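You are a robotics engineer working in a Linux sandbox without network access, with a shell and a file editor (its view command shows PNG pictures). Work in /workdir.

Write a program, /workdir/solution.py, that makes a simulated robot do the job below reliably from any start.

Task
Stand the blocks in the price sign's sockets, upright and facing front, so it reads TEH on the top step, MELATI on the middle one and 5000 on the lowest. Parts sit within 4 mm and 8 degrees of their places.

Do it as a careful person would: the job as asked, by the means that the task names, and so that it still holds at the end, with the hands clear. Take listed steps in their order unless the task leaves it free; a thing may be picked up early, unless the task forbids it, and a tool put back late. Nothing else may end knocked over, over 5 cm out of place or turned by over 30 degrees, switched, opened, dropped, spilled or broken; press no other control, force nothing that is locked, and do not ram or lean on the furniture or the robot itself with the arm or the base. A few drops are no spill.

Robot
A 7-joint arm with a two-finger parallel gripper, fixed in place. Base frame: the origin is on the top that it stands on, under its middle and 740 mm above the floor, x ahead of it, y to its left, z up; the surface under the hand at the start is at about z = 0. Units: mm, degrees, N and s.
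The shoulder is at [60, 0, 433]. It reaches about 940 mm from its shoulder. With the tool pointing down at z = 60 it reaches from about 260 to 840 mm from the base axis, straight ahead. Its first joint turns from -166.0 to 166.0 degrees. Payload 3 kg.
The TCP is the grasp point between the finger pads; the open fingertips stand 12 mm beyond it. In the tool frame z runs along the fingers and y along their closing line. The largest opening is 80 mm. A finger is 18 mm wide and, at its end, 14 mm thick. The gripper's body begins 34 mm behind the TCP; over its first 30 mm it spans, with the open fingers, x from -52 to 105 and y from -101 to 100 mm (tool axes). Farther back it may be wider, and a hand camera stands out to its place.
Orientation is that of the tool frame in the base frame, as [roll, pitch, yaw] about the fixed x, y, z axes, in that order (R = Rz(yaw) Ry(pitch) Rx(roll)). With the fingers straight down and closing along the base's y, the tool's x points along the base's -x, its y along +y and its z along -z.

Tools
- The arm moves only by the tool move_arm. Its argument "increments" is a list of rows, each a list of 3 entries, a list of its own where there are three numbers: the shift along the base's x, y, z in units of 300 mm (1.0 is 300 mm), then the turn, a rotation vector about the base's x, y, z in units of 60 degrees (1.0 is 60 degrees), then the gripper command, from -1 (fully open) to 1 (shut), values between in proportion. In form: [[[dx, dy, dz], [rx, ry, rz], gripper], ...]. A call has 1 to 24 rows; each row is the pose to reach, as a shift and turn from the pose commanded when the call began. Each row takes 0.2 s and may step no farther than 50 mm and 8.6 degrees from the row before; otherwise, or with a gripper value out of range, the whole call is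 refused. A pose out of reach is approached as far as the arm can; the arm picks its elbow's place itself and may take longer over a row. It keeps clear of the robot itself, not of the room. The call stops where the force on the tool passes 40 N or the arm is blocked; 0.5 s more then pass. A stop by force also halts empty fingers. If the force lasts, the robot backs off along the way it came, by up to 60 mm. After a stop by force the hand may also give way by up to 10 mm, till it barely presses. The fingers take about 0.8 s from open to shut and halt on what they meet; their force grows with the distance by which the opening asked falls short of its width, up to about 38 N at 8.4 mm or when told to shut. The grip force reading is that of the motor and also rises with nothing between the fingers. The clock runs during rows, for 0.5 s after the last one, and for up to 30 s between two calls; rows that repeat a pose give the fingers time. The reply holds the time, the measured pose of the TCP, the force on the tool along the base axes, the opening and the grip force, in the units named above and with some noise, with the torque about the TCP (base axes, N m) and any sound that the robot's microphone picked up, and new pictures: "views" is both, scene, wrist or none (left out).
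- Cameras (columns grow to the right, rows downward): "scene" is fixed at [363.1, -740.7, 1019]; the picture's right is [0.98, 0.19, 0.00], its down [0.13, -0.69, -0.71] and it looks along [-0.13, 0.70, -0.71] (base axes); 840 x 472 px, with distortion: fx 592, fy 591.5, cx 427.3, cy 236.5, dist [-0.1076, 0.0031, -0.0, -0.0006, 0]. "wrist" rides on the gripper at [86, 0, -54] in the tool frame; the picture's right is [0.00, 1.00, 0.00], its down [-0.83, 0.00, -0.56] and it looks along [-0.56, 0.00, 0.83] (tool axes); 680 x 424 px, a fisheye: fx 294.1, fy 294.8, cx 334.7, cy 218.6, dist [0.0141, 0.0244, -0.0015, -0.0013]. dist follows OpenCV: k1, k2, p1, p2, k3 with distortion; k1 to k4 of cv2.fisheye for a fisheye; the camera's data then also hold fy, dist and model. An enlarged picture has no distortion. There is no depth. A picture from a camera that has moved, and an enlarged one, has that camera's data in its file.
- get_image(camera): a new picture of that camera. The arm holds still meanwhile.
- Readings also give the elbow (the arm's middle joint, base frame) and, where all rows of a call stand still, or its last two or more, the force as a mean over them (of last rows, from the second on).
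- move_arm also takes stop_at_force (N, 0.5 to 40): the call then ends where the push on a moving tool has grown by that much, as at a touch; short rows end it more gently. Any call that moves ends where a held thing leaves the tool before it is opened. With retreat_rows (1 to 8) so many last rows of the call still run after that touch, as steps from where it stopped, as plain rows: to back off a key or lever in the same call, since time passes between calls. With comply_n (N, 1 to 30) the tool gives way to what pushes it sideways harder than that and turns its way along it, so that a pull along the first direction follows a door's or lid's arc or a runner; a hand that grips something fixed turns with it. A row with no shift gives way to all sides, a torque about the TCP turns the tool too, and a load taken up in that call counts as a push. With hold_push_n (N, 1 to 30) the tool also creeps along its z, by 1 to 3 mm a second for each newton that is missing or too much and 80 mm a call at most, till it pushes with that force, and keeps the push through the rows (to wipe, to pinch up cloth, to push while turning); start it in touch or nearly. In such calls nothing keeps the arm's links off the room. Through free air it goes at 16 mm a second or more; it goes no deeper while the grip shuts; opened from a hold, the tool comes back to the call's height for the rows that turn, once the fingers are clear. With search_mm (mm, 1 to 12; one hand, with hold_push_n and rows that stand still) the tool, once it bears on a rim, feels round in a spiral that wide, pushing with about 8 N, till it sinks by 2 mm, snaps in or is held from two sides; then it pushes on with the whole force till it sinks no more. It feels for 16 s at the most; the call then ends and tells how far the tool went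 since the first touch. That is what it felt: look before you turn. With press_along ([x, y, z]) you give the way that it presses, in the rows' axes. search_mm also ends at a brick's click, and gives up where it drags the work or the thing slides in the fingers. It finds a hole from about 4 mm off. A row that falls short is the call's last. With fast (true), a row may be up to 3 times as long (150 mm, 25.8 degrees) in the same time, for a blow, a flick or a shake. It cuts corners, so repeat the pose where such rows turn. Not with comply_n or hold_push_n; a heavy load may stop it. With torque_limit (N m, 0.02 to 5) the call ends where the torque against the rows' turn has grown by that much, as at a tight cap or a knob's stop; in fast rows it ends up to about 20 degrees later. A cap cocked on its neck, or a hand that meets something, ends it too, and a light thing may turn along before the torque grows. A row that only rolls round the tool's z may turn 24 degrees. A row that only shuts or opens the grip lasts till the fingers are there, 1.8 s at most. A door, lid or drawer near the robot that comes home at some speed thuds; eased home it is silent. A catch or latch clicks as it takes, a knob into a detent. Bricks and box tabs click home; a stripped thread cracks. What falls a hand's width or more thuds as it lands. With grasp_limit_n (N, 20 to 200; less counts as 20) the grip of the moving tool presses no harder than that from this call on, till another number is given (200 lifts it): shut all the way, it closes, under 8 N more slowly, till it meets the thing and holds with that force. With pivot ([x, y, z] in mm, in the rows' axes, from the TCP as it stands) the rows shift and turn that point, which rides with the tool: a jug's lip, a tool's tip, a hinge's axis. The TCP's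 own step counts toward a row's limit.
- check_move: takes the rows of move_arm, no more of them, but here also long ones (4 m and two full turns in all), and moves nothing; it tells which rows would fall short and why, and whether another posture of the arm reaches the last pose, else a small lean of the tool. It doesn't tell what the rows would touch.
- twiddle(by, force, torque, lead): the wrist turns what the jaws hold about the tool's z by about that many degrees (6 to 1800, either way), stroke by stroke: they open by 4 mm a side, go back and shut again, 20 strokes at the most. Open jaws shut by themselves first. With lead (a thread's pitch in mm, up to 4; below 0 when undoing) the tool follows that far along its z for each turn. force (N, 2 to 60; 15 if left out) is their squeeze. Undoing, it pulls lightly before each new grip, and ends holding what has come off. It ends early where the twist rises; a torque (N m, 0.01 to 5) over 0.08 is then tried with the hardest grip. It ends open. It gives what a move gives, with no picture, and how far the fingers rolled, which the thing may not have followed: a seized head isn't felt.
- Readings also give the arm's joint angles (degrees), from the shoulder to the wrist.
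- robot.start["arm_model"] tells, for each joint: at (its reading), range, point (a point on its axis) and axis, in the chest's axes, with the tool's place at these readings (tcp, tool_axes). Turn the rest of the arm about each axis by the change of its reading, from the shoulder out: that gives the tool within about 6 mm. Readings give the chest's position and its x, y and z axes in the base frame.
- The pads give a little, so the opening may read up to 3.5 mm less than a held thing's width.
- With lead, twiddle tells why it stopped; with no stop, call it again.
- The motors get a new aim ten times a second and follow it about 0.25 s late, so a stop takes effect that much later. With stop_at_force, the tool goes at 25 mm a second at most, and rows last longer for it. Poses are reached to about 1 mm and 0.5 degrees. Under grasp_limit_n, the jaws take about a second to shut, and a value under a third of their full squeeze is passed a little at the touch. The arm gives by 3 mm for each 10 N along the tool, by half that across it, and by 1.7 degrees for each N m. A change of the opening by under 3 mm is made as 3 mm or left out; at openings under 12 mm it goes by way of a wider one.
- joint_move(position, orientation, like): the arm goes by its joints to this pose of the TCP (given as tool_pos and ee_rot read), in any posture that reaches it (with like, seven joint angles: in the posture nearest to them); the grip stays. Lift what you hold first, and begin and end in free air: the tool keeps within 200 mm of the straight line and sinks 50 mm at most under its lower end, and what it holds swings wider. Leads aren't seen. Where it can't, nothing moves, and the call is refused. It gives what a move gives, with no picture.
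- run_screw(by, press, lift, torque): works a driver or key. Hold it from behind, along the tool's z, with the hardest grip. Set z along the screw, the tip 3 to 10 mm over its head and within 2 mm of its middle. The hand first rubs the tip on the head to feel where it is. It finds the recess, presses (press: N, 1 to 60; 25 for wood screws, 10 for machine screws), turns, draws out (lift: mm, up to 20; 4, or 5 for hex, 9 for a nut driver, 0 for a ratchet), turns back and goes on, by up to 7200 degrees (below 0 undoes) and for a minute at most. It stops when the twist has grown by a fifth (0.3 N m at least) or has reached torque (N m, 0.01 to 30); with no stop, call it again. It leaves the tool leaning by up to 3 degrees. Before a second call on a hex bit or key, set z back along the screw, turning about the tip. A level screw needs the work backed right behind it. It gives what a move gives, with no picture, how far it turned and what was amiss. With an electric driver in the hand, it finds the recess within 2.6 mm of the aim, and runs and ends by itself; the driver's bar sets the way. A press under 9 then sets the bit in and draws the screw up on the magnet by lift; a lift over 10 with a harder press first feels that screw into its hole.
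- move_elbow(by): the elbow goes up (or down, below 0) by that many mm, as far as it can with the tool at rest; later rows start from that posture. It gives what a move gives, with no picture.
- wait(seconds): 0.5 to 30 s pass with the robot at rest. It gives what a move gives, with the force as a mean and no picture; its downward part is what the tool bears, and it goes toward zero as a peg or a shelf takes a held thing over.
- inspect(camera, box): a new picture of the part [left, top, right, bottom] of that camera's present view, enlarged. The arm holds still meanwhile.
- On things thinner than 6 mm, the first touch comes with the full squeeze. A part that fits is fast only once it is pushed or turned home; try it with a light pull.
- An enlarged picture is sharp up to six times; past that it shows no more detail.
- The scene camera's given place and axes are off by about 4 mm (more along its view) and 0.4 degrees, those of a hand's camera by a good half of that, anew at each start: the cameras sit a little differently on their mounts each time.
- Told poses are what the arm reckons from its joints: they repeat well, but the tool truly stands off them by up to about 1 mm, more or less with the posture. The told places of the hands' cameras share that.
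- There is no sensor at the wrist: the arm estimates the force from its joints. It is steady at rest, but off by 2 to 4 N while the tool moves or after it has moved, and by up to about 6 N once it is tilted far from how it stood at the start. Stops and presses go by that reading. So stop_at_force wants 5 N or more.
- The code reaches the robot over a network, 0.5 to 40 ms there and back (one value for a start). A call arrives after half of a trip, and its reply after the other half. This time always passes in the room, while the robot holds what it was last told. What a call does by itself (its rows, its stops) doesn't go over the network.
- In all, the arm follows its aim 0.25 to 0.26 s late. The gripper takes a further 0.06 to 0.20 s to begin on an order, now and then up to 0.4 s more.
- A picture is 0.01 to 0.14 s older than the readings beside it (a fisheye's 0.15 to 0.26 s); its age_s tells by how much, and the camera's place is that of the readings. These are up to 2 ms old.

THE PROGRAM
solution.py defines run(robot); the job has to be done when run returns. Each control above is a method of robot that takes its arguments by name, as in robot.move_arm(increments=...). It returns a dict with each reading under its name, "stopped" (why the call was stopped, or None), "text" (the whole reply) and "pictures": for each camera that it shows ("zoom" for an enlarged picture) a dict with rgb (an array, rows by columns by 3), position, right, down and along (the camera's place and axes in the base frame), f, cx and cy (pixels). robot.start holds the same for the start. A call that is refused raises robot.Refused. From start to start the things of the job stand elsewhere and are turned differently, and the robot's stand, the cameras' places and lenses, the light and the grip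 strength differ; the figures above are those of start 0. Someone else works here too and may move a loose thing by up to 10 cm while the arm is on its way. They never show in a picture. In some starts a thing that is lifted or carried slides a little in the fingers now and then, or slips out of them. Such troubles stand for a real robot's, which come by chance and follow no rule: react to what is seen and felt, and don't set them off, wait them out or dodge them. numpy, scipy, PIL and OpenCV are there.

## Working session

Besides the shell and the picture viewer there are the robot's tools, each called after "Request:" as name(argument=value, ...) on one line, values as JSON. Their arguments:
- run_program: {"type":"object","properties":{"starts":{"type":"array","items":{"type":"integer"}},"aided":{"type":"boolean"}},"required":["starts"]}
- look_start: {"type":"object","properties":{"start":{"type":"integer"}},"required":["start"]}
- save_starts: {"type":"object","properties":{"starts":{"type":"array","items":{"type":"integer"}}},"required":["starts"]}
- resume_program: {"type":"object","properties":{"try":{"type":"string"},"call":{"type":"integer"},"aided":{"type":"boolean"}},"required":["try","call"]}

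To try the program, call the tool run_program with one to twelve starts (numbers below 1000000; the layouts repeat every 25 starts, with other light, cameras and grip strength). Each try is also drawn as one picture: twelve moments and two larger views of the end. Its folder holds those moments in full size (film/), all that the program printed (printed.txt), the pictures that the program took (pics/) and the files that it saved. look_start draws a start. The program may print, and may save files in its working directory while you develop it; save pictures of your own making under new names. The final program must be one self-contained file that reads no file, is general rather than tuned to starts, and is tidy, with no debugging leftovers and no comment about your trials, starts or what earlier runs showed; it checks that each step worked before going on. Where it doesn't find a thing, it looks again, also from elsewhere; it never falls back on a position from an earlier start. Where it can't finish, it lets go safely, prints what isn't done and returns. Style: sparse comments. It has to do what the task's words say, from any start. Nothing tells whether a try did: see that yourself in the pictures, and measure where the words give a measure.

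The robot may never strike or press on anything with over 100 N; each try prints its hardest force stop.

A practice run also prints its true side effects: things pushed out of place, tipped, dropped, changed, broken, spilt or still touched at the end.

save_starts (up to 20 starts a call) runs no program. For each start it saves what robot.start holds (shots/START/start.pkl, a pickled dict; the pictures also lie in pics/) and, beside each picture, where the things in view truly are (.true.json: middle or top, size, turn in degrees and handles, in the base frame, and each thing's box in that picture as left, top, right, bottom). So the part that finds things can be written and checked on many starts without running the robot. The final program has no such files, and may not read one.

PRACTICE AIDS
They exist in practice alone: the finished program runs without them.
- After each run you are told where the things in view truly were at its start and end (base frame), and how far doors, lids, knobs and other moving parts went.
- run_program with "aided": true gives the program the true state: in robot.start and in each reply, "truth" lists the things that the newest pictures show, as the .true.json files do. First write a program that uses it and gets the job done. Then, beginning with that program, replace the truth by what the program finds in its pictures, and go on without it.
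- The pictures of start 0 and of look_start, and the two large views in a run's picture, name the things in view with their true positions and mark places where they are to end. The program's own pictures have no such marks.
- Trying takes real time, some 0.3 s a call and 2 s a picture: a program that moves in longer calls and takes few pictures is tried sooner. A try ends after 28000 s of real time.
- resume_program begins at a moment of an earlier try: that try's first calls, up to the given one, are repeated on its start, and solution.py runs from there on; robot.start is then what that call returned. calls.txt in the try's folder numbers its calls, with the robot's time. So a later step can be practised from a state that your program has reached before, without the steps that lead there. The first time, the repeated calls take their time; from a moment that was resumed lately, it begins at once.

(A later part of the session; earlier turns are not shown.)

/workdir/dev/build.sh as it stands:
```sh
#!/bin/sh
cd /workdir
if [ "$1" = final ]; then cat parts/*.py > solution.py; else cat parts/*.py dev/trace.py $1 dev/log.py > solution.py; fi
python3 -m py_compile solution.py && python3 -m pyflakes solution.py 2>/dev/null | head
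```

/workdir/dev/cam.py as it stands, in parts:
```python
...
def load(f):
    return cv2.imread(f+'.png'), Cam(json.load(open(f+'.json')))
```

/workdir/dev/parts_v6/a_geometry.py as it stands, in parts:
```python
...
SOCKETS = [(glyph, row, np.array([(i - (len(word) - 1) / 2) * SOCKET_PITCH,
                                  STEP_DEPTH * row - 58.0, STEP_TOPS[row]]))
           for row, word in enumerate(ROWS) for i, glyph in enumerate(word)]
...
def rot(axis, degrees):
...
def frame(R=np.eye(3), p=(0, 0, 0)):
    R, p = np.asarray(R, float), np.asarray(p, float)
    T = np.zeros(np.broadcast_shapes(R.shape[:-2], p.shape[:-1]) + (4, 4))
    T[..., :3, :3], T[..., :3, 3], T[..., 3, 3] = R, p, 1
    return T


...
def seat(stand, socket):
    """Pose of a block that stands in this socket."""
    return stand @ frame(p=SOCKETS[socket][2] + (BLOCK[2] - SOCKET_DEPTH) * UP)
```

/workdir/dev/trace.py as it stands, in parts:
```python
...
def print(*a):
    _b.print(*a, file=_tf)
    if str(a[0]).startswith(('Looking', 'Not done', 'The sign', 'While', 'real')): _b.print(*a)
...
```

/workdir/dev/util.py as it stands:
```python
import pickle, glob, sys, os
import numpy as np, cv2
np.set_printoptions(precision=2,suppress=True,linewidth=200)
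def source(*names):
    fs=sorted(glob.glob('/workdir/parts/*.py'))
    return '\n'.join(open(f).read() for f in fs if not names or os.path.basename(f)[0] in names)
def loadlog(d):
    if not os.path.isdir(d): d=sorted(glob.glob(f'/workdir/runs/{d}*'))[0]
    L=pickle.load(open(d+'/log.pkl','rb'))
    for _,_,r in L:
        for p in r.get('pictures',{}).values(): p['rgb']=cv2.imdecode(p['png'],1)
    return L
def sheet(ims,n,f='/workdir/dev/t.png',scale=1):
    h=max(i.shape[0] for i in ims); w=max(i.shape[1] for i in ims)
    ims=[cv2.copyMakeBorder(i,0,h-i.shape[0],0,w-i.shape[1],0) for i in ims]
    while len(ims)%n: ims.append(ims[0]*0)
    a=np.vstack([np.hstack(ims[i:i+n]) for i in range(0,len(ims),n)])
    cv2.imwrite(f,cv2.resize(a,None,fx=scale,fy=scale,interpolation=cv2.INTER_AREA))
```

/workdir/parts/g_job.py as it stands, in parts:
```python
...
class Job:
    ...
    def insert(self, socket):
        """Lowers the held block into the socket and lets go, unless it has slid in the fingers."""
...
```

Request:
run_program(starts=[412,413,416,417,418,429])

```text
start 412: the program ran to its end; ended at 610 s after 307 calls; force stops 0; side effects: none; picture: runs/036_start412/film.png
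truly, at the start (base frame, mm): stepped sign stand middle [544.0, 73.0, 45.0], turned -150.0 degrees; letter block middle [314.0, -40.0, 31.0], turned -135.0 degrees; letter block middle [673.0, 321.0, 31.0], turned -133.0 degrees; letter block middle [415.0, -59.0, 31.0], turned -135.0 degrees; letter block middle [775.0, 305.0, 31.0], turned -133.0 degrees; letter block middle [292.0, -182.0, 31.0], turned -135.0 degrees; letter block middle [753.0, 405.0, 31.0], turned -133.0 degrees; letter block middle [273.0, -81.0, 31.0], turned -135.0 degrees; letter block middle [695.0, 221.0, 31.0], turned -133.0 degrees; letter block middle [374.0, -100.0, 31.0], turned -135.0 degrees; number block middle [815.0, 347.0, 31.0], turned -133.0 degrees; number block middle [713.0, 363.0, 31.0], turned -133.0 degrees; number block middle [232.0, -122.0, 31.0], turned -135.0 degrees; number block middle [735.0, 263.0, 31.0], turned -133.0 degrees; blue letter tray middle [325.0, -92.0, 7.0], turned -135.0 degrees
truly, at the end (base frame, mm): stepped sign stand middle [544.0, 73.0, 45.0], turned -150.0 degrees; letter block middle [599.0, 57.0, 105.0], turned -149.0 degrees; letter block middle [589.0, 109.0, 73.0], turned -149.0 degrees; letter block middle [533.0, 18.0, 105.0], turned -150.0 degrees; letter block middle [623.0, 129.0, 73.0], turned -150.0 degrees; letter block middle [565.0, 37.0, 105.0], turned -150.0 degrees; letter block middle [557.0, 90.0, 73.0], turned -150.0 degrees; letter block middle [523.0, 71.0, 73.0], turned -150.0 degrees; letter block middle [491.0, 52.0, 73.0], turned -150.0 degrees; letter block middle [458.0, 33.0, 73.0], turned -150.0 degrees; number block middle [565.0, 153.0, 41.0], turned -150.0 degrees; number block middle [498.0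, 114.0, 41.0], turned -149.0 degrees; number block middle [466.0, 95.0, 41.0], turned -150.0 degrees; number block middle [531.0, 133.0, 41.0], turned -150.0 degrees; teal letter tray middle [724.0, 313.0, 7.0], turned -134.0 degrees; blue letter tray middle [325.0, -92.0, 7.0], turned -135.0 degrees
Looking again: the block has slipped out of the fingers.
Looking again: the block has slipped out of the fingers.
The sign reads TEH MELATI 5000.
real 922 s, cpu 101 s, 264 MB

start 413: the program ran to its end; ended at 591 s after 287 calls; force stops 0; side effects: none; picture: runs/036_start413/film.png
truly, at the start (base frame, mm): stepped sign stand middle [305.0, 282.0, 45.0], turned -88.0 degrees; letter block middle [246.0, 34.0, 31.0], turned -84.0 degrees; letter block middle [252.0, 555.0, 31.0], turned -90.0 degrees; letter block middle [325.0, 100.0, 31.0], turned -84.0 degrees; letter block middle [337.0, 613.0, 31.0], turned -90.0 degrees; letter block middle [342.0, -73.0, 31.0], turned -84.0 degrees; letter block middle [253.0, 671.0, 31.0], turned -90.0 degrees; letter block middle [252.0, -24.0, 31.0], turned -84.0 degrees; letter block middle [337.0, 497.0, 31.0], turned -90.0 degrees; letter block middle [331.0, 42.0, 31.0], turned -84.0 degrees; number block middle [338.0, 671.0, 31.0], turned -90.0 degrees; number block middle [252.0, 613.0, 31.0], turned -90.0 degrees; number block middle [257.0, -82.0, 31.0], turned -84.0 degrees; number block middle [337.0, 555.0, 31.0], turned -90.0 degrees; blue letter tray middle [294.0, 9.0, 7.0], turned -84.0 degrees
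truly, at the end (base frame, mm): stepped sign stand middle [305.0, 282.0, 45.0], turned -88.0 degrees; letter block middle [346.0, 322.0, 105.0], turned -88.0 degrees; letter block middle [295.0, 338.0, 73.0], turned -88.0 degrees; letter block middle [349.0, 245.0, 105.0], turned -88.0 degrees; letter block middle [294.0, 376.0, 73.0], turned -88.0 degrees; letter block middle [347.0, 284.0, 105.0], turned -88.0 degrees; letter block middle [296.0, 300.0, 73.0], turned -88.0 degrees; letter block middle [297.0, 263.0, 73.0], turned -88.0 degrees; letter block middle [299.0, 225.0, 73.0], turned -88.0 degrees; letter block middle [300.0, 187.0, 73.0], turned -88.0 degrees; number block middle [245.0, 336.0, 41.0], turned -88.0 degrees; number block middle [248.0, 261.0, 41.0], turned -88.0 degrees; number block middle [250.0, 222.0, 41.0], turned -88.0 degrees; number block middle [246.0, 299.0, 41.0], turned -88.0 degrees; teal letter tray middle [297.0, 584.0, 7.0], turned -90.0 degrees; blue letter tray middle [293.0, 9.0, 7.0], turned -84.0 degrees
The sign reads TEH MELATI 5000.
real 912 s, cpu 97 s, 313 MB

start 416: the program ran to its end; ended at 525 s after 261 calls; force stops 0; side effects: none; picture: runs/036_start416/film.png
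truly, at the start (base frame, mm): stepped sign stand middle [499.0, 53.0, 45.0], turned -135.0 degrees; letter block middle [277.0, -96.0, 31.0], turned -131.0 degrees; letter block middle [661.0, 296.0, 31.0], turned -148.0 degrees; letter block middle [379.0, -108.0, 31.0], turned -131.0 degrees; letter block middle [755.0, 255.0, 31.0], turned -148.0 degrees; letter block middle [265.0, -239.0, 31.0], turned -131.0 degrees; letter block middle [759.0, 358.0, 31.0], turned -148.0 degrees; letter block middle [239.0, -140.0, 31.0], turned -131.0 degrees; letter block middle [657.0, 193.0, 31.0], turned -148.0 degrees; letter block middle [341.0, -151.0, 31.0], turned -131.0 degrees; number block middle [805.0, 286.0, 31.0], turned -148.0 degrees; number block middle [710.0, 327.0, 31.0], turned -148.0 degrees; number block middle [201.0, -184.0, 31.0], turned -131.0 degrees; number block middle [706.0, 224.0, 31.0], turned -148.0 degrees; blue letter tray middle [292.0, -147.0, 7.0], turned -131.0 degrees
truly, at the end (base frame, mm): stepped sign stand middle [499.0, 53.0, 45.0], turned -135.0 degrees; letter block middle [555.0, 50.0, 105.0], turned -135.0 degrees; letter block middle [533.0, 99.0, 73.0], turned -135.0 degrees; letter block middle [501.0, -3.0, 105.0], turned -135.0 degrees; letter block middle [560.0, 126.0, 73.0], turned -135.0 degrees; letter block middle [529.0, 24.0, 105.0], turned -135.0 degrees; letter block middle [506.0, 72.0, 73.0], turned -135.0 degrees; letter block middle [479.0, 44.0, 73.0], turned -135.0 degrees; letter block middle [453.0, 17.0, 73.0], turned -135.0 degrees; letter block middle [426.0, -8.0, 73.0], turned -135.0 degrees; number block middle [498.0, 134.0, 41.0], turned -135.0 degrees; number block middle [445.0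, 81.0, 41.0], turned -135.0 degrees; number block middle [418.0, 53.0, 41.0], turned -135.0 degrees; number block middle [471.0, 107.0, 41.0], turned -135.0 degrees; blue letter tray middle [292.0, -147.0, 7.0], turned -131.0 degrees; teal letter tray middle [710.0, 273.0, 7.0], turned -148.0 degrees
The sign reads TEH MELATI 5000.
real 801 s, cpu 70 s, 246 MB

start 417: the program ran to its end; ended at 813 s after 398 calls; force stops 0; side effects: none; picture: runs/036_start417/film.png
truly, at the start (base frame, mm): stepped sign stand middle [302.0, 294.0, 45.0], turned -83.0 degrees; letter block middle [255.0, 42.0, 31.0], turned -90.0 degrees; letter block middle [251.0, 575.0, 31.0], turned -90.0 degrees; letter block middle [340.0, 100.0, 31.0], turned -90.0 degrees; letter block middle [336.0, 634.0, 31.0], turned -90.0 degrees; letter block middle [340.0, -74.0, 31.0], turned -90.0 degrees; letter block middle [250.0, 691.0, 31.0], turned -90.0 degrees; letter block middle [255.0, -16.0, 31.0], turned -90.0 degrees; letter block middle [337.0, 518.0, 31.0], turned -90.0 degrees; letter block middle [340.0, 42.0, 31.0], turned -90.0 degrees; number block middle [335.0, 692.0, 31.0], turned -90.0 degrees; number block middle [251.0, 633.0, 31.0], turned -90.0 degrees; number block middle [255.0, -74.0, 31.0], turned -90.0 degrees; number block middle [336.0, 576.0, 31.0], turned -90.0 degrees; teal letter tray middle [296.0, 604.0, 7.0], turned -90.0 degrees
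truly, at the end (base frame, mm): stepped sign stand middle [303.0, 294.0, 45.0], turned -83.0 degrees; letter block middle [302.0, 237.0, 73.0], turned -82.0 degrees; letter block middle [288.0, 350.0, 73.0], turned -83.0 degrees; letter block middle [350.0, 261.0, 105.0], turned -82.0 degrees; letter block middle [283.0, 387.0, 73.0], turned -83.0 degrees; letter block middle [345.0, 300.0, 105.0], turned -82.0 degrees; letter block middle [293.0, 311.0, 73.0], turned -83.0 degrees; letter block middle [298.0, 274.0, 73.0], turned -82.0 degrees; letter block middle [340.0, 337.0, 105.0], turned -83.0 degrees; letter block middle [306.0, 199.0, 73.0], turned -83.0 degrees; number block middle [238.0, 343.0, 41.0], turned -83.0 degrees; number block middle [248.0, 267.0, 41.0], turned -83.0 degrees; number block middle [252.0, 230.0, 41.0], turned -83.0 degrees; number block middle [243.0, 305.0, 41.0], turned -83.0 degrees; teal letter tray middle [298.0, 604.0, 7.0], turned -90.0 degrees; blue letter tray middle [300.0, 13.0, 7.0], turned -90.0 degrees
Looking again: the block has slipped out of the fingers.
Looking again: the block has slipped out of the fingers.
The sign reads TEH MELATI 5000.
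real 1218 s, cpu 148 s, 295 MB

start 418: the program ran to its end; ended at 626 s after 312 calls; force stops 0; side effects: none; picture: runs/036_start418/film.png
truly, at the start (base frame, mm): stepped sign stand middle [255.0, 381.0, 45.0], turned -86.0 degrees; letter block middle [252.0, 137.0, 31.0], turned -88.0 degrees; letter block middle [245.0, 649.0, 31.0], turned -97.0 degrees; letter block middle [334.0, 198.0, 31.0], turned -88.0 degrees; letter block middle [336.0, 697.0, 31.0], turned -97.0 degrees; letter block middle [341.0, 24.0, 31.0], turned -88.0 degrees; letter block middle [258.0, 764.0, 31.0], turned -97.0 degrees; letter block middle [254.0, 79.0, 31.0], turned -88.0 degrees; letter block middle [322.0, 581.0, 31.0], turned -97.0 degrees; letter block middle [337.0, 140.0, 31.0], turned -88.0 degrees; number block middle [342.0, 754.0, 31.0], turned -97.0 degrees; number block middle [251.0, 706.0, 31.0], turned -97.0 degrees; number block middle [256.0, 21.0, 31.0], turned -88.0 degrees; number block middle [329.0, 639.0, 31.0], turned -97.0 degrees; blue letter tray middle [298.0, 110.0, 7.0], turned -88.0 degrees
truly, at the end (base frame, mm): stepped sign stand middle [255.0, 381.0, 45.0], turned -86.0 degrees; letter block middle [294.0, 422.0, 105.0], turned -85.0 degrees; letter block middle [243.0, 437.0, 73.0], turned -86.0 degrees; letter block middle [300.0, 346.0, 105.0], turned -86.0 degrees; letter block middle [240.0, 476.0, 73.0], turned -86.0 degrees; letter block middle [297.0, 384.0, 105.0], turned -85.0 degrees; letter block middle [246.0, 399.0, 73.0], turned -86.0 degrees; letter block middle [249.0, 361.0, 73.0], turned -85.0 degrees; letter block middle [251.0, 324.0, 73.0], turned -85.0 degrees; letter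 block middle [254.0, 287.0, 73.0], turned -86.0 degrees; number block middle [193.0, 433.0, 41.0], turned -86.0 degrees; number block middle [199.0, 359.0, 41.0], turned -85.0 degrees; number block middle [202.0, 320.0, 41.0], turned -86.0 degrees; number block middle [196.0, 395.0, 41.0], turned -86.0 degrees; blue letter tray middle [298.0, 110.0, 7.0], turned -88.0 degrees; teal letter tray middle [293.0, 672.0, 7.0], turned -97.0 degrees
Looking again: the block has slipped out of the fingers.
The sign reads TEH MELATI 5000.
real 952 s, cpu 89 s, 230 MB

start 429: the program ran to its end; ended at 573 s after 286 calls; force stops 0; side effects: none; picture: runs/036_start429/film.png
truly, at the start (base frame, mm): stepped sign stand middle [470.0, 63.0, 45.0], turned -136.0 degrees; letter block middle [271.0, -93.0, 31.0], turned -131.0 degrees; letter block middle [628.0, 270.0, 31.0], turned -130.0 degrees; letter block middle [373.0, -104.0, 31.0], turned -131.0 degrees; letter block middle [730.0, 259.0, 31.0], turned -130.0 degrees; letter block middle [260.0, -236.0, 31.0], turned -131.0 degrees; letter block middle [703.0, 358.0, 31.0], turned -130.0 degrees; letter block middle [233.0, -137.0, 31.0], turned -131.0 degrees; letter block middle [655.0, 170.0, 31.0], turned -130.0 degrees; letter block middle [335.0, -148.0, 31.0], turned -131.0 degrees; number block middle [767.0, 303.0, 31.0], turned -130.0 degrees; number block middle [665.0, 314.0, 31.0], turned -130.0 degrees; number block middle [195.0, -181.0, 31.0], turned -131.0 degrees; number block middle [692.0, 215.0, 31.0], turned -130.0 degrees; blue letter tray middle [286.0, -144.0, 7.0], turned -131.0 degrees
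truly, at the end (base frame, mm): stepped sign stand middle [470.0, 63.0, 45.0], turned -136.0 degrees; letter block middle [526.0, 59.0, 105.0], turned -136.0 degrees; letter block middle [505.0, 108.0, 73.0], turned -136.0 degrees; letter block middle [472.0, 6.0, 105.0], turned -135.0 degrees; letter block middle [532.0, 135.0, 73.0], turned -136.0 degrees; letter block middle [499.0, 33.0, 105.0], turned -135.0 degrees; letter block middle [478.0, 81.0, 73.0], turned -135.0 degrees; letter block middle [451.0, 56.0, 73.0], turned -135.0 degrees; letter block middle [424.0, 28.0, 73.0], turned -136.0 degrees; letter block middle [396.0, 2.0, 73.0], turned -135.0 degrees; number block middle [469.0, 143.0, 41.0], turned -136.0 degrees; number block middle [416.0, 90.0, 41.0], turned -136.0 degrees; number block middle [389.0, 64.0, 41.0], turned -136.0 degrees; number block middle [442.0, 117.0, 41.0], turned -135.0 degrees; blue letter tray middle [286.0, -144.0, 7.0], turned -131.0 degrees; teal letter tray middle [681.0, 263.0, 7.0], turned -130.0 degrees
Looking again: the block has slipped out of the fingers.
The sign reads TEH MELATI 5000.
real 868 s, cpu 86 s, 248 MB
```

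```bash
cd /workdir; python3 dev/sum.py 036_start412 036_start413 036_start416 036_start417 036_start418 036_start429 | cut -c1-210
```

```text
===== 036_start412 refused 3 looks 14 surveys 4
[36] let_go block off [-0.1  0.3  4.8  0.  -0.   0.2] force [-2.0, 0.8, -2.1] press True
   after [158] pick t=322 T [696. 220.  31.] cost 22 y [-6.  0. 15.] tilt 0 play 16 q [ 18.  40.   2.  96.  -2.  44. -2
Looking again: the block has slipped out of the fingers.
   after [233] pick t=468 E [ 292. -180.   31.] cost 65 y [ 0.  0. 15.] tilt 0 play 16 q [  75.   57.  -88.  167.   84.
Looking again: the block has slipped out of the fingers.
The sign reads TEH MELATI 5000.
real 922 s, cpu 101 s, 264 MB
least evidence refit/stand/held [0.88, 0.78, 0.35]
===== 036_start413 refused 7 looks 11 surveys 2
      None 0.76 [248.1  33.8  33.1] y95.1 up[-0.04, 0.0, 1.0] k=None
[235] pick t=488 None [248.  34.  33.] cost 108 x [0. 0. 0.] tilt 8 play 16 q [  51.   13.  -49.  158. -155.  -23.  -27.] rest [ 60. 480.  27.] y180.0 up[0.0, 0.0, 1.0]
The sign reads TEH MELATI 5000.
real 912 s, cpu 97 s, 313 MB
least evidence refit/stand/held [0.81, 0.8, 0.57]
===== 036_start416 refused 3 looks 6 surveys 2
[68] pick t=146 0 [ 202. -183.   31.] cost 132 x [ 0.  0. 21.] tilt 30 play 16 q [-39.  -7. -11. 166.  -8.  51.  -3.] rest [400. 340.  27.] y-45.0 up[0.0, 0.0, 1.0]
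The sign reads TEH MELATI 5000.
real 801 s, cpu 70 s, 246 MB
least evidence refit/stand/held [0.85, 0.8, 0.36]
===== 036_start417 refused 4 looks 18 surveys 4
   after [96] pick t=210 M [338. 637.  31.] cost 27 y [ 0.  0. 15.] tilt 0 play 16 q [ 64.  42.   3.  92.  -3.  46. -21
Looking again: the block has slipped out of the fingers.
   after [180] pick t=373 T [339. 520.  31.] cost 30 y [-6.  0. 15.] tilt 0 play 16 q [ 65.  28.  -3. 117.   2.  35. -2
Looking again: the block has slipped out of the fingers.
      None 0.76 [304.5 544.8  17.4] y64.8 up[0.89, -0.43, 0.13] k=None
[245] pick t=513 A [255. -17.  31.] cost 98 x [0. 0. 0.] tilt 10 play 16 q [  43.   18.  -56.  157. -150.  -26.  -42.] rest [ 60. 480.  27.] y0.0 up[0.0, 0.0, 1.0]
[316] pick t=653 None [305. 545.  17.] cost 216 x [0. 9. 8.] tilt 13 play 16 q [ 37.  31.  25. 123.  -0.  25. -96.] rest [ 60. 480.  27.] y90.0 up[0.0, 0.0, 1.0]
[335] pick t=689 T [ 61. 481.  27.] cost 202 x [ 0. -9. -8.] tilt 40 play 16 q [  13.   44.   61.  136.    0.   33. -108.] rest [ 60. 480.   8.] y-90.0 up[1.0, -0.0, 0.0]
[350] pick t=722 T [ 58. 481.   8.] cost 212 x [ 0. -9. 15.] tilt 20 play 16 q [  36.   28.   45.  139.   -0.   25. -102.] rest [ 60. 480.  27.] y-90.0 up[0.0, 0.0, 1.0]
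The sign reads TEH MELATI 5000.
real 1218 s, cpu 148 s, 295 MB
least evidence refit/stand/held [0.63, 0.68, 0.72]
===== 036_start418 refused 8 looks 8 surveys 3
[62] pick t=138 0 [258.  17.  31.] cost 145 x [ 0.  0. 21.] tilt 10 play 16 q [  53.   13.  -55.  155. -160.  -29.  -24.] rest [500. 340.  27.] y-45.0 up[0.0, 0.0, 1.0]
   after [83] pick t=183 0 [500. 339.  27.] cost 36 y [ 0.  0. 21.] tilt 0 play 16 q [ 41.  22.  -3. 126.   2.  32. -99
Looking again: the block has slipped out of the fingers.
[108] pick t=232 0 [463. 368.  15.] cost 113 y [ 6.  0. 15.] tilt 20 play 16 q [ 75.  28. -27. 129. -18.  25. 102.] rest [520. 140.  27.] y-90.0 up[0.0, 0.0, 1.0]
[165]   held False vs picked [-0.2  0.1 -0.5 -0.  -3.6  0. ] ev [0.71, 0.92, 0.83]
[167]   held True vs picked [-0.2  0.2 -0.7 -0.  -3.6  0. ] ev [0.71, 0.93, 0.77]
[169]   held False vs picked [-0.  0.  0.  0. -0.  0.] ev [0.91, 1.0, 0.81]
The sign reads TEH MELATI 5000.
real 952 s, cpu 89 s, 230 MB
least evidence refit/stand/held [0.91, 0.8, 0.55]
===== 036_start429 refused 4 looks 9 surveys 3
[68] pick t=142 0 [ 196. -181.   31.] cost 132 x [ 0.  0. 21.] tilt 30 play 16 q [-40.  -8. -10. 167.  -8.  50.  -3.] rest [400. 340.  27.] y-45.0 up[0.0, 0.0, 1.0]
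   after [198] pick t=405 T [271. -93.  31.] cost 79 y [0. 0. 8.] tilt 10 play 16 q [ -36.    7.  -10.  160. -142.  -18
Looking again: the block has slipped out of the fingers.
The sign reads TEH MELATI 5000.
real 868 s, cpu 86 s, 248 MB
least evidence refit/stand/held [0.83, 0.82, 0.62]
```

View /workdir/runs/036_start417/film.png

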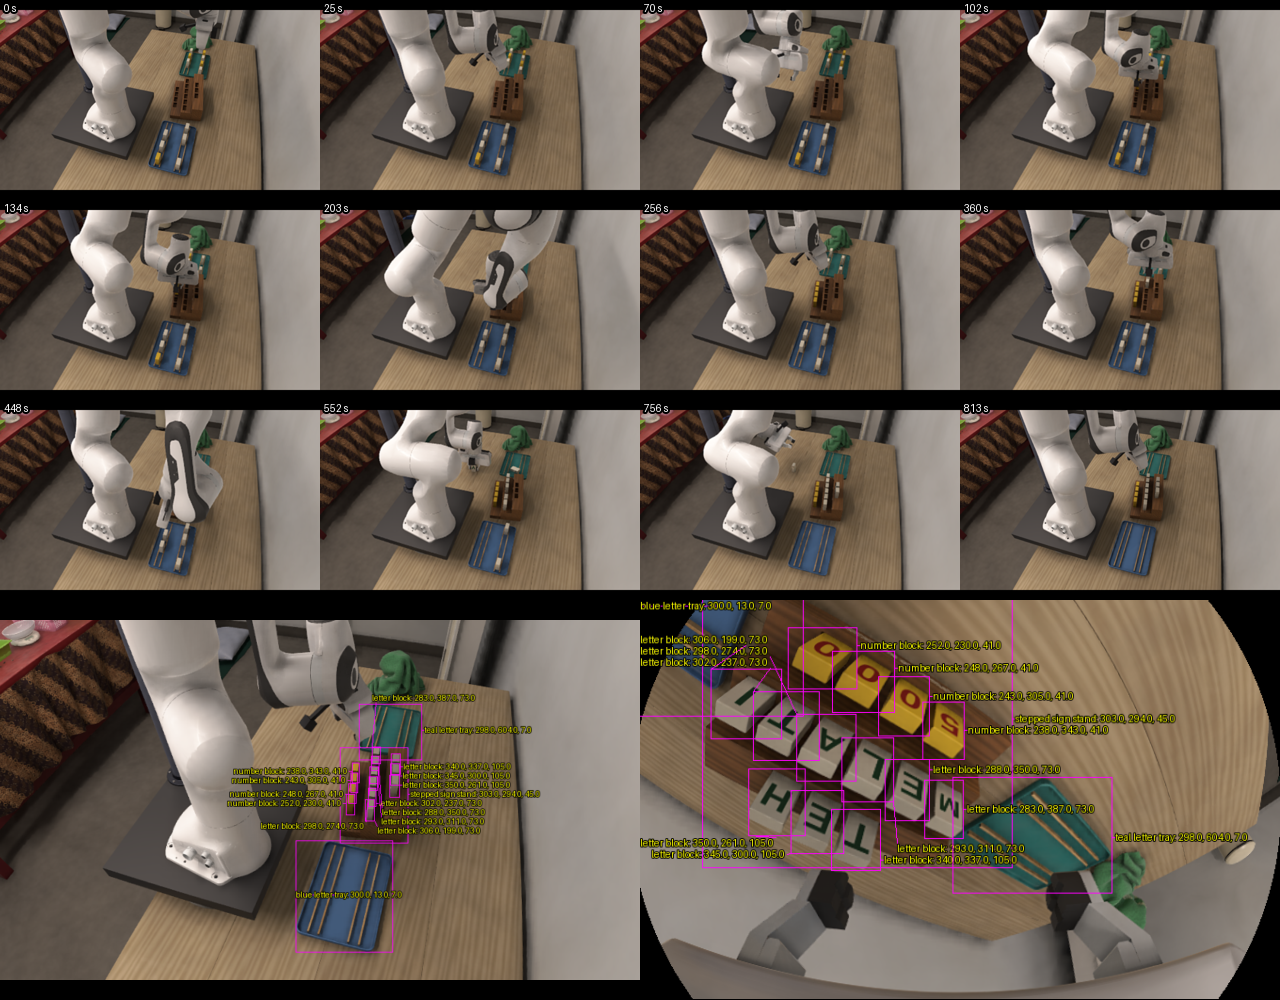

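```bash
cd /workdir; cat > dev/sl.py <<'E'
from util import *
for f in sorted(glob.glob('/workdir/runs/036*/log.pkl')):
    L=[c for c in pickle.load(open(f,'rb')) if c[2] and 'grip_width' in c[2]]
    for i in range(2,len(L)):
        a,b=L[i-1][2],L[i][2]
        if 12<a['grip_width']<32 and a['grasp_force']>15 and b['grip_width']<10:
            print(f.split('/')[-2],'before grip F',L[i-2][2]['wrist_force'],'| gripped',a['grip_width'],a['grasp_force'],a['wrist_force'],'z',a['tool_pos'][2],'| after',L[i][0],b['grip_width'],b['wrist_force'],'z',b['tool_pos'][2],(b['stopped'] or '')[:70])
E
python3 dev/sl.py; grep -n "None 0.76" -B22 runs/036_start413/trace.txt | cut -c1-170 | head -30
```

```text
036_start412 before grip F [-0.1, 0.5, 0.4] | gripped 16.1 40.0 [-0.3, 0.1, 0.6] z 46.0 | after move_arm 0.0 [0.2, 0.5, -1.7] z 124.4 stopped in row 4: the held thing left the tool; the commanded pose is 
036_start412 before grip F [0.6, -0.5, -0.7] | gripped 16.1 41.4 [0.6, -0.4, -0.7] z 46.2 | after move_arm 0.0 [-0.7, 0.7, -0.5] z 114.5 stopped in row 4: the held thing left the tool; the commanded pose is 
036_start417 before grip F [-0.5, 0.5, 0.9] | gripped 16.1 22.1 [-0.4, 0.6, 1.2] z 46.1 | after move_arm 0.0 [-0.4, -0.4, 0.0] z 150.8 stopped in row 5: the held thing left the tool; the commanded pose is 
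036_start417 before grip F [0.1, 0.1, 0.0] | gripped 16.1 22.5 [0.2, 0.6, 0.0] z 45.9 | after move_arm 0.0 [-0.7, 1.3, -0.8] z 130.3 stopped in row 4: the held thing left the tool; the commanded pose is 
036_start418 before grip F [0.2, 0.8, 0.9] | gripped 15.9 29.8 [0.8, 0.9, 0.9] z 47.5 | after move_arm 0.0 [1.1, -0.3, 0.6] z 139.0 stopped in row 5: the held thing left the tool; the commanded pose is 
036_start429 before grip F [0.2, 0.2, 0.7] | gripped 16.1 42.2 [0.5, 0.1, 1.1] z 39.2 | after move_arm 0.0 [0.1, -0.6, -0.6] z 111.8 stopped in row 4: the held thing left the tool; the commanded pose is 
1-[0] survey t=0
2-[9]   look_at -> True [305. 281.  65.] eye [305. 158. 328.]
3-[11]   look_at -> True [305. 281.  65.] eye [112. 272. 280.]
4-[17]   look_at -> True [293.   9.  35.] eye [204. -43. 255.]
5-[20]   look_at -> True [252. -24.  31.] eye [ 185. -135.  236.]
6-[24]   look_at -> True [253. 672.  31.] eye [ 32. 672. 223.]
7-[27]   look_at -> True [246.  34.  31.] eye [158. 115. 297.]
8-[30]   look_at -> True [246.  35.  31.] eye [468.  36. 223.]
9-[34]   look_at -> True [247.  34.  32.] eye [242.  32. 325.]
10-[35]   survey -> stand [305.2 281.7  -0. ] y-87.6 up[-0.0, 0.0, 1.0] tight [] reseat [-0.82, 1.02, -2.98, 0.03, 0.05, -0.01] trays ['[300.  581.7  -0. ] y-90.2 up[0.0,
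11-      H 0.94 [325.5  99.9  31. ] y-85.7 up[-0.0, 0.0, 1.0] k=None
12-      T 0.94 [338.1 498.3  31. ] y-90.3 up[-0.0, -0.0, 1.0] k=None
13-      0 0.94 [337.8 556.4  31. ] y-89.9 up[-0.0, -0.0, 1.0] k=None
14-      E 0.92 [342.5 -72.6  31. ] y-83.5 up[-0.0, 0.0, 1.0] k=None
15-      I 0.97 [331.2  42.5  31. ] y-84.2 up[-0.0, 0.0, 1.0] k=None
16-      0 0.95 [252.5 614.4  31. ] y-90.4 up[-0.0, -0.0, 1.0] k=None
17-      5 0.92 [337.7 672.3  31. ] y-90.9 up[-0.0, -0.0, 1.0] k=None
18-      E 0.92 [252.3 556.2  31. ] y-90.6 up[-0.0, -0.0, 1.0] k=None
19-      M 0.87 [338.  614.8  31. ] y-90.1 up[-0.0, -0.0, 1.0] k=None
20-      0 0.93 [257.9 -81.8  31. ] y-84.3 up[-0.0, 0.0, 1.0] k=None
21-      A 0.88 [252.  -23.9  31. ] y-84.6 up[-0.0, -0.0, 1.0] k=None
22-      L 0.93 [252.9 671.   31. ] y-90.4 up[-0.0, 0.0, 1.0] k=None
23:      None 0.76 [248.1  33.8  33.1] y95.1 up[-0.04, 0.0, 1.0] k=None
```

```bash
cd /workdir; dev/build.sh final; awk 'length>120 {print FNR": "length}' solution.py; wc -l solution.py; grep -c "development\|trace\|pickle" solution.py; rm -rf dev/parts_v7; cp -r parts dev/parts_v7; md5sum solution.py
```

```text
1620 solution.py
0
9a5948582f583383888402b05b6b4eef  solution.py
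```

Request:
run_program(starts=[521,522,524,501,507,509])

```text
start 521: the program ran to its end; ended at 514 s after 260 calls; force stops 0; side effects: none; picture: runs/037_start521/film.png
truly, at the start (base frame, mm): stepped sign stand middle [396.0, -299.0, 45.0], turned -175.0 degrees; letter block middle [116.0, -240.0, 31.0], turned -161.0 degrees; letter block middle [680.0, -262.0, 31.0], turned 177.0 degrees; letter block middle [199.0, -301.0, 31.0], turned -161.0 degrees; letter block middle [734.0, -350.0, 31.0], turned 177.0 degrees; letter block middle [34.0, -359.0, 31.0], turned -161.0 degrees; letter block middle [796.0, -268.0, 31.0], turned 177.0 degrees; letter block middle [61.0, -259.0, 31.0], turned -161.0 degrees; letter block middle [618.0, -344.0, 31.0], turned 177.0 degrees; letter block middle [144.0, -320.0, 31.0], turned -161.0 degrees; number block middle [792.0, -352.0, 31.0], turned 177.0 degrees; number block middle [738.0, -265.0, 31.0], turned 177.0 degrees; number block middle [6.0, -279.0, 31.0], turned -161.0 degrees; number block middle [676.0, -347.0, 31.0], turned 177.0 degrees; blue letter tray middle [103.0, -292.0, 7.0], turned -161.0 degrees
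truly, at the end (base frame, mm): stepped sign stand middle [396.0, -299.0, 45.0], turned -175.0 degrees; letter block middle [437.0, -338.0, 105.0], turned -175.0 degrees; letter block middle [452.0, -287.0, 73.0], turned -175.0 degrees; letter block middle [361.0, -345.0, 105.0], turned -175.0 degrees; letter block middle [490.0, -284.0, 73.0], turned -175.0 degrees; letter block middle [399.0, -341.0, 105.0], turned -175.0 degrees; letter block middle [414.0, -290.0, 73.0], turned -175.0 degrees; letter block middle [376.0, -293.0, 73.0], turned -176.0 degrees; letter block middle [338.0, -296.0, 73.0], turned -175.0 degrees; letter block middle [301.0, -300.0, 73.0], turned -175.0 degrees; number block middle [447.0, -237.0, 41.0], turned -175.0 degrees; number block middle [372.0, -243.0, 41.0], turned -175.0 degrees; number block middle [334.0, -247.0, 41.0], turned -175.0 degrees; number block middle [410.0, -240.0, 41.0], turned -175.0 degrees; blue letter tray middle [103.0, -293.0, 7.0], turned -161.0 degrees; teal letter tray middle [707.0, -308.0, 7.0], turned 177.0 degrees
The sign reads TEH MELATI 5000.

start 522: the program ran to its end; ended at 568 s after 277 calls; force stops 0; side effects: none; picture: runs/037_start522/film.png
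truly, at the start (base frame, mm): stepped sign stand middle [492.0, 73.0, 45.0], turned -133.0 degrees; letter block middle [274.0, -92.0, 31.0], turned -120.0 degrees; letter block middle [662.0, 265.0, 31.0], turned -118.0 degrees; letter block middle [377.0, -85.0, 31.0], turned -120.0 degrees; letter block middle [765.0, 276.0, 31.0], turned -118.0 degrees; letter block middle [289.0, -235.0, 31.0], turned -120.0 degrees; letter block middle [718.0, 367.0, 31.0], turned -118.0 degrees; letter block middle [245.0, -142.0, 31.0], turned -120.0 degrees; letter block middle [710.0, 174.0, 31.0], turned -118.0 degrees; letter block middle [348.0, -135.0, 31.0], turned -120.0 degrees; number block middle [792.0, 327.0, 31.0], turned -118.0 degrees; number block middle [690.0, 316.0, 31.0], turned -118.0 degrees; number block middle [216.0, -193.0, 31.0], turned -120.0 degrees; number block middle [737.0, 225.0, 31.0], turned -118.0 degrees; teal letter tray middle [716.0, 269.0, 7.0], turned -118.0 degrees; blue letter tray middle [298.0, -140.0, 7.0], turned -120.0 degrees
truly, at the end (base frame, mm): stepped sign stand middle [492.0, 73.0, 45.0], turned -133.0 degrees; letter block middle [548.0, 72.0, 105.0], turned -133.0 degrees; letter block middle [524.0, 120.0, 73.0], turned -133.0 degrees; letter block middle [496.0, 16.0, 105.0], turned -133.0 degrees; letter block middle [550.0, 148.0, 73.0], turned -133.0 degrees; letter block middle [522.0, 44.0, 105.0], turned -133.0 degrees; letter block middle [499.0, 92.0, 73.0], turned -133.0 degrees; letter block middle [473.0, 65.0, 73.0], turned -133.0 degrees; letter block middle [447.0, 37.0, 73.0], turned -133.0 degrees; letter block middle [421.0, 9.0, 73.0], turned -133.0 degrees; number block middle [488.0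, 154.0, 41.0], turned -133.0 degrees; number block middle [461.0, 126.0, 41.0], turned -133.0 degrees; number block middle [411.0, 70.0, 41.0], turned -133.0 degrees; number block middle [436.0, 98.0, 41.0], turned -133.0 degrees; blue letter tray middle [298.0, -140.0, 7.0], turned -120.0 degrees; teal letter tray middle [715.0, 270.0, 7.0], turned -118.0 degrees
Looking again: the block has slipped out of the fingers.
The sign reads TEH MELATI 5000.

start 524: the program ran to its end; ended at 580 s after 290 calls; force stops 0; side effects: none; picture: runs/037_start524/film.png
truly, at the start (base frame, mm): stepped sign stand middle [446.0, -319.0, 45.0], turned 179.0 degrees; letter block middle [208.0, -251.0, 31.0], turned 173.0 degrees; letter block middle [697.0, -244.0, 31.0], turned -178.0 degrees; letter block middle [256.0, -342.0, 31.0], turned 173.0 degrees; letter block middle [758.0, -327.0, 31.0], turned -178.0 degrees; letter block middle [83.0, -322.0, 31.0], turned 173.0 degrees; letter block middle [813.0, -240.0, 31.0], turned -178.0 degrees; letter block middle [151.0, -244.0, 31.0], turned 173.0 degrees; letter block middle [642.0, -331.0, 31.0], turned -178.0 degrees; letter block middle [199.0, -335.0, 31.0], turned 173.0 degrees; number block middle [816.0, -324.0, 31.0], turned -178.0 degrees; number block middle [755.0, -242.0, 31.0], turned -178.0 degrees; number block middle [93.0, -238.0, 31.0], turned 173.0 degrees; number block middle [700.0, -329.0, 31.0], turned -178.0 degrees; teal letter tray middle [728.0, -288.0, 7.0], turned -178.0 degrees; blue letter tray middle [174.0, -292.0, 7.0], turned 173.0 degrees
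truly, at the end (base frame, mm): stepped sign stand middle [446.0, -319.0, 45.0], turned 179.0 degrees; letter block middle [483.0, -361.0, 105.0], turned 179.0 degrees; letter block middle [503.0, -312.0, 73.0], turned 179.0 degrees; letter block middle [406.0, -360.0, 105.0], turned 179.0 degrees; letter block middle [540.0, -313.0, 73.0], turned 179.0 degrees; letter block middle [445.0, -361.0, 105.0], turned 179.0 degrees; letter block middle [464.0, -311.0, 73.0], turned 179.0 degrees; letter block middle [427.0, -310.0, 73.0], turned 179.0 degrees; letter block middle [389.0, -310.0, 73.0], turned 179.0 degrees; letter block middle [351.0, -309.0, 73.0], turned 179.0 degrees; number block middle [503.0, -263.0, 41.0], turned 179.0 degrees; number block middle [427.0, -261.0, 41.0], turned 179.0 degrees; number block middle [390.0, -260.0, 41.0], turned 179.0 degrees; number block middle [465.0, -262.0, 41.0], turned 179.0 degrees; blue letter tray middle [174.0, -291.0, 7.0], turned 173.0 degrees; teal letter tray middle [728.0, -288.0, 7.0], turned -178.0 degrees
Looking again: the block has slipped out of the fingers.
The sign reads TEH MELATI 5000.

start 501: the program ran to its end; ended at 611 s after 293 calls; force stops 0; side effects: none; picture: runs/037_start501/film.png
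truly, at the start (base frame, mm): stepped sign stand middle [324.0, 286.0, 45.0], turned -89.0 degrees; letter block middle [252.0, 45.0, 31.0], turned -88.0 degrees; letter block middle [247.0, 542.0, 31.0], turned -89.0 degrees; letter block middle [335.0, 106.0, 31.0], turned -88.0 degrees; letter block middle [331.0, 602.0, 31.0], turned -89.0 degrees; letter block middle [341.0, -68.0, 31.0], turned -88.0 degrees; letter block middle [245.0, 658.0, 31.0], turned -89.0 degrees; letter block middle [254.0, -13.0, 31.0], turned -88.0 degrees; letter block middle [333.0, 486.0, 31.0], turned -89.0 degrees; letter block middle [337.0, 48.0, 31.0], turned -88.0 degrees; number block middle [330.0, 660.0, 31.0], turned -89.0 degrees; number block middle [246.0, 600.0, 31.0], turned -89.0 degrees; number block middle [256.0, -71.0, 31.0], turned -88.0 degrees; number block middle [332.0, 544.0, 31.0], turned -89.0 degrees; teal letter tray middle [292.0, 572.0, 7.0], turned -89.0 degrees
truly, at the end (base frame, mm): stepped sign stand middle [324.0, 286.0, 45.0], turned -89.0 degrees; letter block middle [366.0, 324.0, 105.0], turned -89.0 degrees; letter block middle [315.0, 343.0, 73.0], turned -89.0 degrees; letter block middle [367.0, 248.0, 105.0], turned -89.0 degrees; letter block middle [315.0, 380.0, 73.0], turned -89.0 degrees; letter block middle [366.0, 286.0, 105.0], turned -89.0 degrees; letter block middle [316.0, 304.0, 73.0], turned -89.0 degrees; letter block middle [316.0, 266.0, 73.0], turned -89.0 degrees; letter block middle [317.0, 228.0, 73.0], turned -89.0 degrees; letter block middle [317.0, 190.0, 73.0], turned -89.0 degrees; number block middle [265.0, 342.0, 41.0], turned -89.0 degrees; number block middle [266.0, 266.0, 41.0], turned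 -89.0 degrees; number block middle [267.0, 228.0, 41.0], turned -89.0 degrees; number block middle [266.0, 303.0, 41.0], turned -89.0 degrees; blue letter tray middle [298.0, 17.0, 7.0], turned -88.0 degrees; teal letter tray middle [292.0, 572.0, 7.0], turned -89.0 degrees
The sign reads TEH MELATI 5000.

start 507: the program ran to its end; ended at 690 s after 321 calls; force stops 0; side effects: none; picture: runs/037_start507/film.png
truly, at the start (base frame, mm): stepped sign stand middle [284.0, 384.0, 45.0], turned -84.0 degrees; letter block middle [247.0, 129.0, 31.0], turned -84.0 degrees; letter block middle [258.0, 684.0, 31.0], turned -98.0 degrees; letter block middle [324.0, 196.0, 31.0], turned -84.0 degrees; letter block middle [350.0, 730.0, 31.0], turned -98.0 degrees; letter block middle [344.0, 24.0, 31.0], turned -84.0 degrees; letter block middle [275.0, 799.0, 31.0], turned -98.0 degrees; letter block middle [253.0, 72.0, 31.0], turned -84.0 degrees; letter block middle [334.0, 615.0, 31.0], turned -98.0 degrees; letter block middle [331.0, 139.0, 31.0], turned -84.0 degrees; number block middle [359.0, 787.0, 31.0], turned -98.0 degrees; number block middle [266.0, 742.0, 31.0], turned -98.0 degrees; number block middle [260.0, 14.0, 31.0], turned -84.0 degrees; number block middle [342.0, 672.0, 31.0], turned -98.0 degrees
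truly, at the end (base frame, mm): stepped sign stand middle [284.0, 384.0, 45.0], turned -84.0 degrees; letter block middle [322.0, 426.0, 105.0], turned -85.0 degrees; letter block middle [270.0, 439.0, 73.0], turned -84.0 degrees; letter block middle [329.0, 350.0, 105.0], turned -84.0 degrees; letter block middle [266.0, 477.0, 73.0], turned -84.0 degrees; letter block middle [326.0, 387.0, 105.0], turned -84.0 degrees; letter block middle [273.0, 401.0, 73.0], turned -84.0 degrees; letter block middle [278.0, 363.0, 73.0], turned -84.0 degrees; letter block middle [281.0, 327.0, 73.0], turned -84.0 degrees; letter block middle [285.0, 288.0, 73.0], turned -84.0 degrees; number block middle [220.0, 434.0, 41.0], turned -84.0 degrees; number block middle [228.0, 359.0, 41.0], turned -84.0 degrees; number block middle [231.0, 321.0, 41.0], turned -84.0 degrees; number block middle [224.0, 396.0, 41.0], turned -84.0 degrees; blue letter tray middle [294.0, 105.0, 7.0], turned -84.0 degrees; teal letter tray middle [307.0, 707.0, 7.0], turned -98.0 degrees
Looking again: the block has slipped out of the fingers.
The sign reads TEH MELATI 5000.

start 509: the program ran to its end; ended at 559 s after 276 calls; force stops 0; side effects: none; picture: runs/037_start509/film.png
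truly, at the start (base frame, mm): stepped sign stand middle [571.0, 116.0, 45.0], turned 126.0 degrees; letter block middle [322.0, 41.0, 31.0], turned -122.0 degrees; letter block middle [663.0, 370.0, 31.0], turned -154.0 degrees; letter block middle [425.0, 45.0, 31.0], turned -122.0 degrees; letter block middle [753.0, 320.0, 31.0], turned -154.0 degrees; letter block middle [332.0, -102.0, 31.0], turned -122.0 degrees; letter block middle [767.0, 421.0, 31.0], turned -154.0 degrees; letter block middle [291.0, -8.0, 31.0], turned -122.0 degrees; letter block middle [649.0, 269.0, 31.0], turned -154.0 degrees; letter block middle [394.0, -4.0, 31.0], turned -122.0 degrees; number block middle [805.0, 345.0, 31.0], turned -154.0 degrees; number block middle [715.0, 396.0, 31.0], turned -154.0 degrees; number block middle [260.0, -57.0, 31.0], turned -122.0 degrees; number block middle [701.0, 294.0, 31.0], turned -154.0 degrees; blue letter tray middle [345.0, -7.0, 7.0], turned -122.0 degrees
truly, at the end (base frame, mm): stepped sign stand middle [571.0, 116.0, 45.0], turned 126.0 degrees; letter block middle [560.0, 59.0, 105.0], turned 126.0 degrees; letter block middle [611.0, 74.0, 73.0], turned 126.0 degrees; letter block middle [515.0, 121.0, 105.0], turned 126.0 degrees; letter block middle [634.0, 43.0, 73.0], turned 126.0 degrees; letter block middle [537.0, 90.0, 105.0], turned 126.0 degrees; letter block middle [588.0, 105.0, 73.0], turned 126.0 degrees; letter block middle [566.0, 135.0, 73.0], turned 126.0 degrees; letter block middle [544.0, 166.0, 73.0], turned 126.0 degrees; letter block middle [521.0, 196.0, 73.0], turned 126.0 degrees; number block middle [651.0, 104.0, 41.0], turned 126.0 degrees; number block middle [607.0, 165.0, 41.0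], turned 126.0 degrees; number block middle [584.0, 196.0, 41.0], turned 126.0 degrees; number block middle [629.0, 134.0, 41.0], turned 126.0 degrees; teal letter tray middle [709.0, 343.0, 7.0], turned -154.0 degrees; blue letter tray middle [345.0, -7.0, 7.0], turned -122.0 degrees
The sign reads TEH MELATI 5000.
```

```bash
cd /workdir; cat > dev/meas.py <<'E'
import sys, numpy as np
sys.path.insert(0,'/workdir'); from solution import *
GL='TEHMELATI5000'
for line in sys.stdin:
    name,rest=line.split(':'); v=np.array(rest.replace(';',' ').split(),float); S=frame(rot(2,v[2]),[*v[:2],0]); B=v[3:].reshape(13,4)
    used=[];d=[]
    for g,b in zip(GL,B):
        e,k=min((np.linalg.norm(seat(S,k)[:3,3]-b[:3]),k) for k in range(13) if SOCKETS[k][0]==g); used.append(k); d.append(e)
    print(name,'sockets filled',len(set(used)),'worst %.1f mm'%max(d),'%.0f deg'%np.abs((B[:,3]-v[2]+180)%360-180).max())
E
python3 dev/meas.py <<'E'
521: 396 -299 -175; 437 -338 105 -175; 452 -287 73 -175; 361 -345 105 -175; 490 -284 73 -175; 399 -341 105 -175; 414 -290 73 -175; 376 -293 73 -176; 338 -296 73 -175; 301 -300 73 -175; 447 -237 41 -175; 372 -243 41 -175; 334 -247 41 -175; 410 -240 41 -175
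522: 492 73 -133; 548 72 105 -133; 524 120 73 -133; 496 16 105 -133; 550 148 73 -133; 522 44 105 -133; 499 92 73 -133; 473 65 73 -133; 447 37 73 -133; 421 9 73 -133; 488 154 41 -133; 461 126 41 -133; 411 70 41 -133; 436 98 41 -133
524: 446 -319 179; 483 -361 105 179; 503 -312 73 179; 406 -360 105 179; 540 -313 73 179; 445 -361 105 179; 464 -311 73 179; 427 -310 73 179; 389 -310 73 179; 351 -309 73 179; 503 -263 41 179; 427 -261 41 179; 390 -260 41 179; 465 -262 41 179
501: 324 286 -89; 366 324 105 -89; 315 343 73 -89; 367 248 105 -89; 315 380 73 -89; 366 286 105 -89; 316 304 73 -89; 316 266 73 -89; 317 228 73 -89; 317 190 73 -89; 265 342 41 -89; 266 266 41 -89; 267 228 41 -89; 266 303 41 -89
507: 284 384 -84; 322 426 105 -85; 270 439 73 -84; 329 350 105 -84; 266 477 73 -84; 326 387 105 -84; 273 401 73 -84; 278 363 73 -84; 281 327 73 -84; 285 288 73 -84; 220 434 41 -84; 228 359 41 -84; 231 321 41 -84; 224 396 41 -84
509: 571 116 126; 560 59 105 126; 611 74 73 126; 515 121 105 126; 634 43 73 126; 537 90 105 126; 588 105 73 126; 566 135 73 126; 544 166 73 126; 521 196 73 126; 651 104 41 126; 607 165 41 126; 584 196 41 126; 629 134 41 126
E
cat > dev/ends.py <<'E'
from util import *
ims=[]
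for d in sorted(glob.glob(f'/workdir/runs/{sys.argv[1]}_*')):
    fs=sorted(glob.glob(d+'/pics/*.png')); i=max(i for i,f in enumerate(fs) if 'wrist' in f)
    im=cv2.imread(fs[min(i+1,len(fs)-1)])[::-1,::-1]; s=min(440/im.shape[1],330/im.shape[0]); im=cv2.resize(im,None,fx=s,fy=s,interpolation=cv2.INTER_AREA); cv2.putText(im,d[-3:],(5,20),0,.6,(0,255,255),2); ims.append(im)
sheet(ims,3)
E
python3 dev/ends.py 037
```

```text
521 sockets filled 13 worst 1.3 mm 1 deg
522 sockets filled 13 worst 1.6 mm 0 deg
524 sockets filled 13 worst 1.4 mm 0 deg
501 sockets filled 13 worst 1.1 mm 0 deg
507 sockets filled 13 worst 1.5 mm 1 deg
509 sockets filled 13 worst 1.7 mm 0 deg
```

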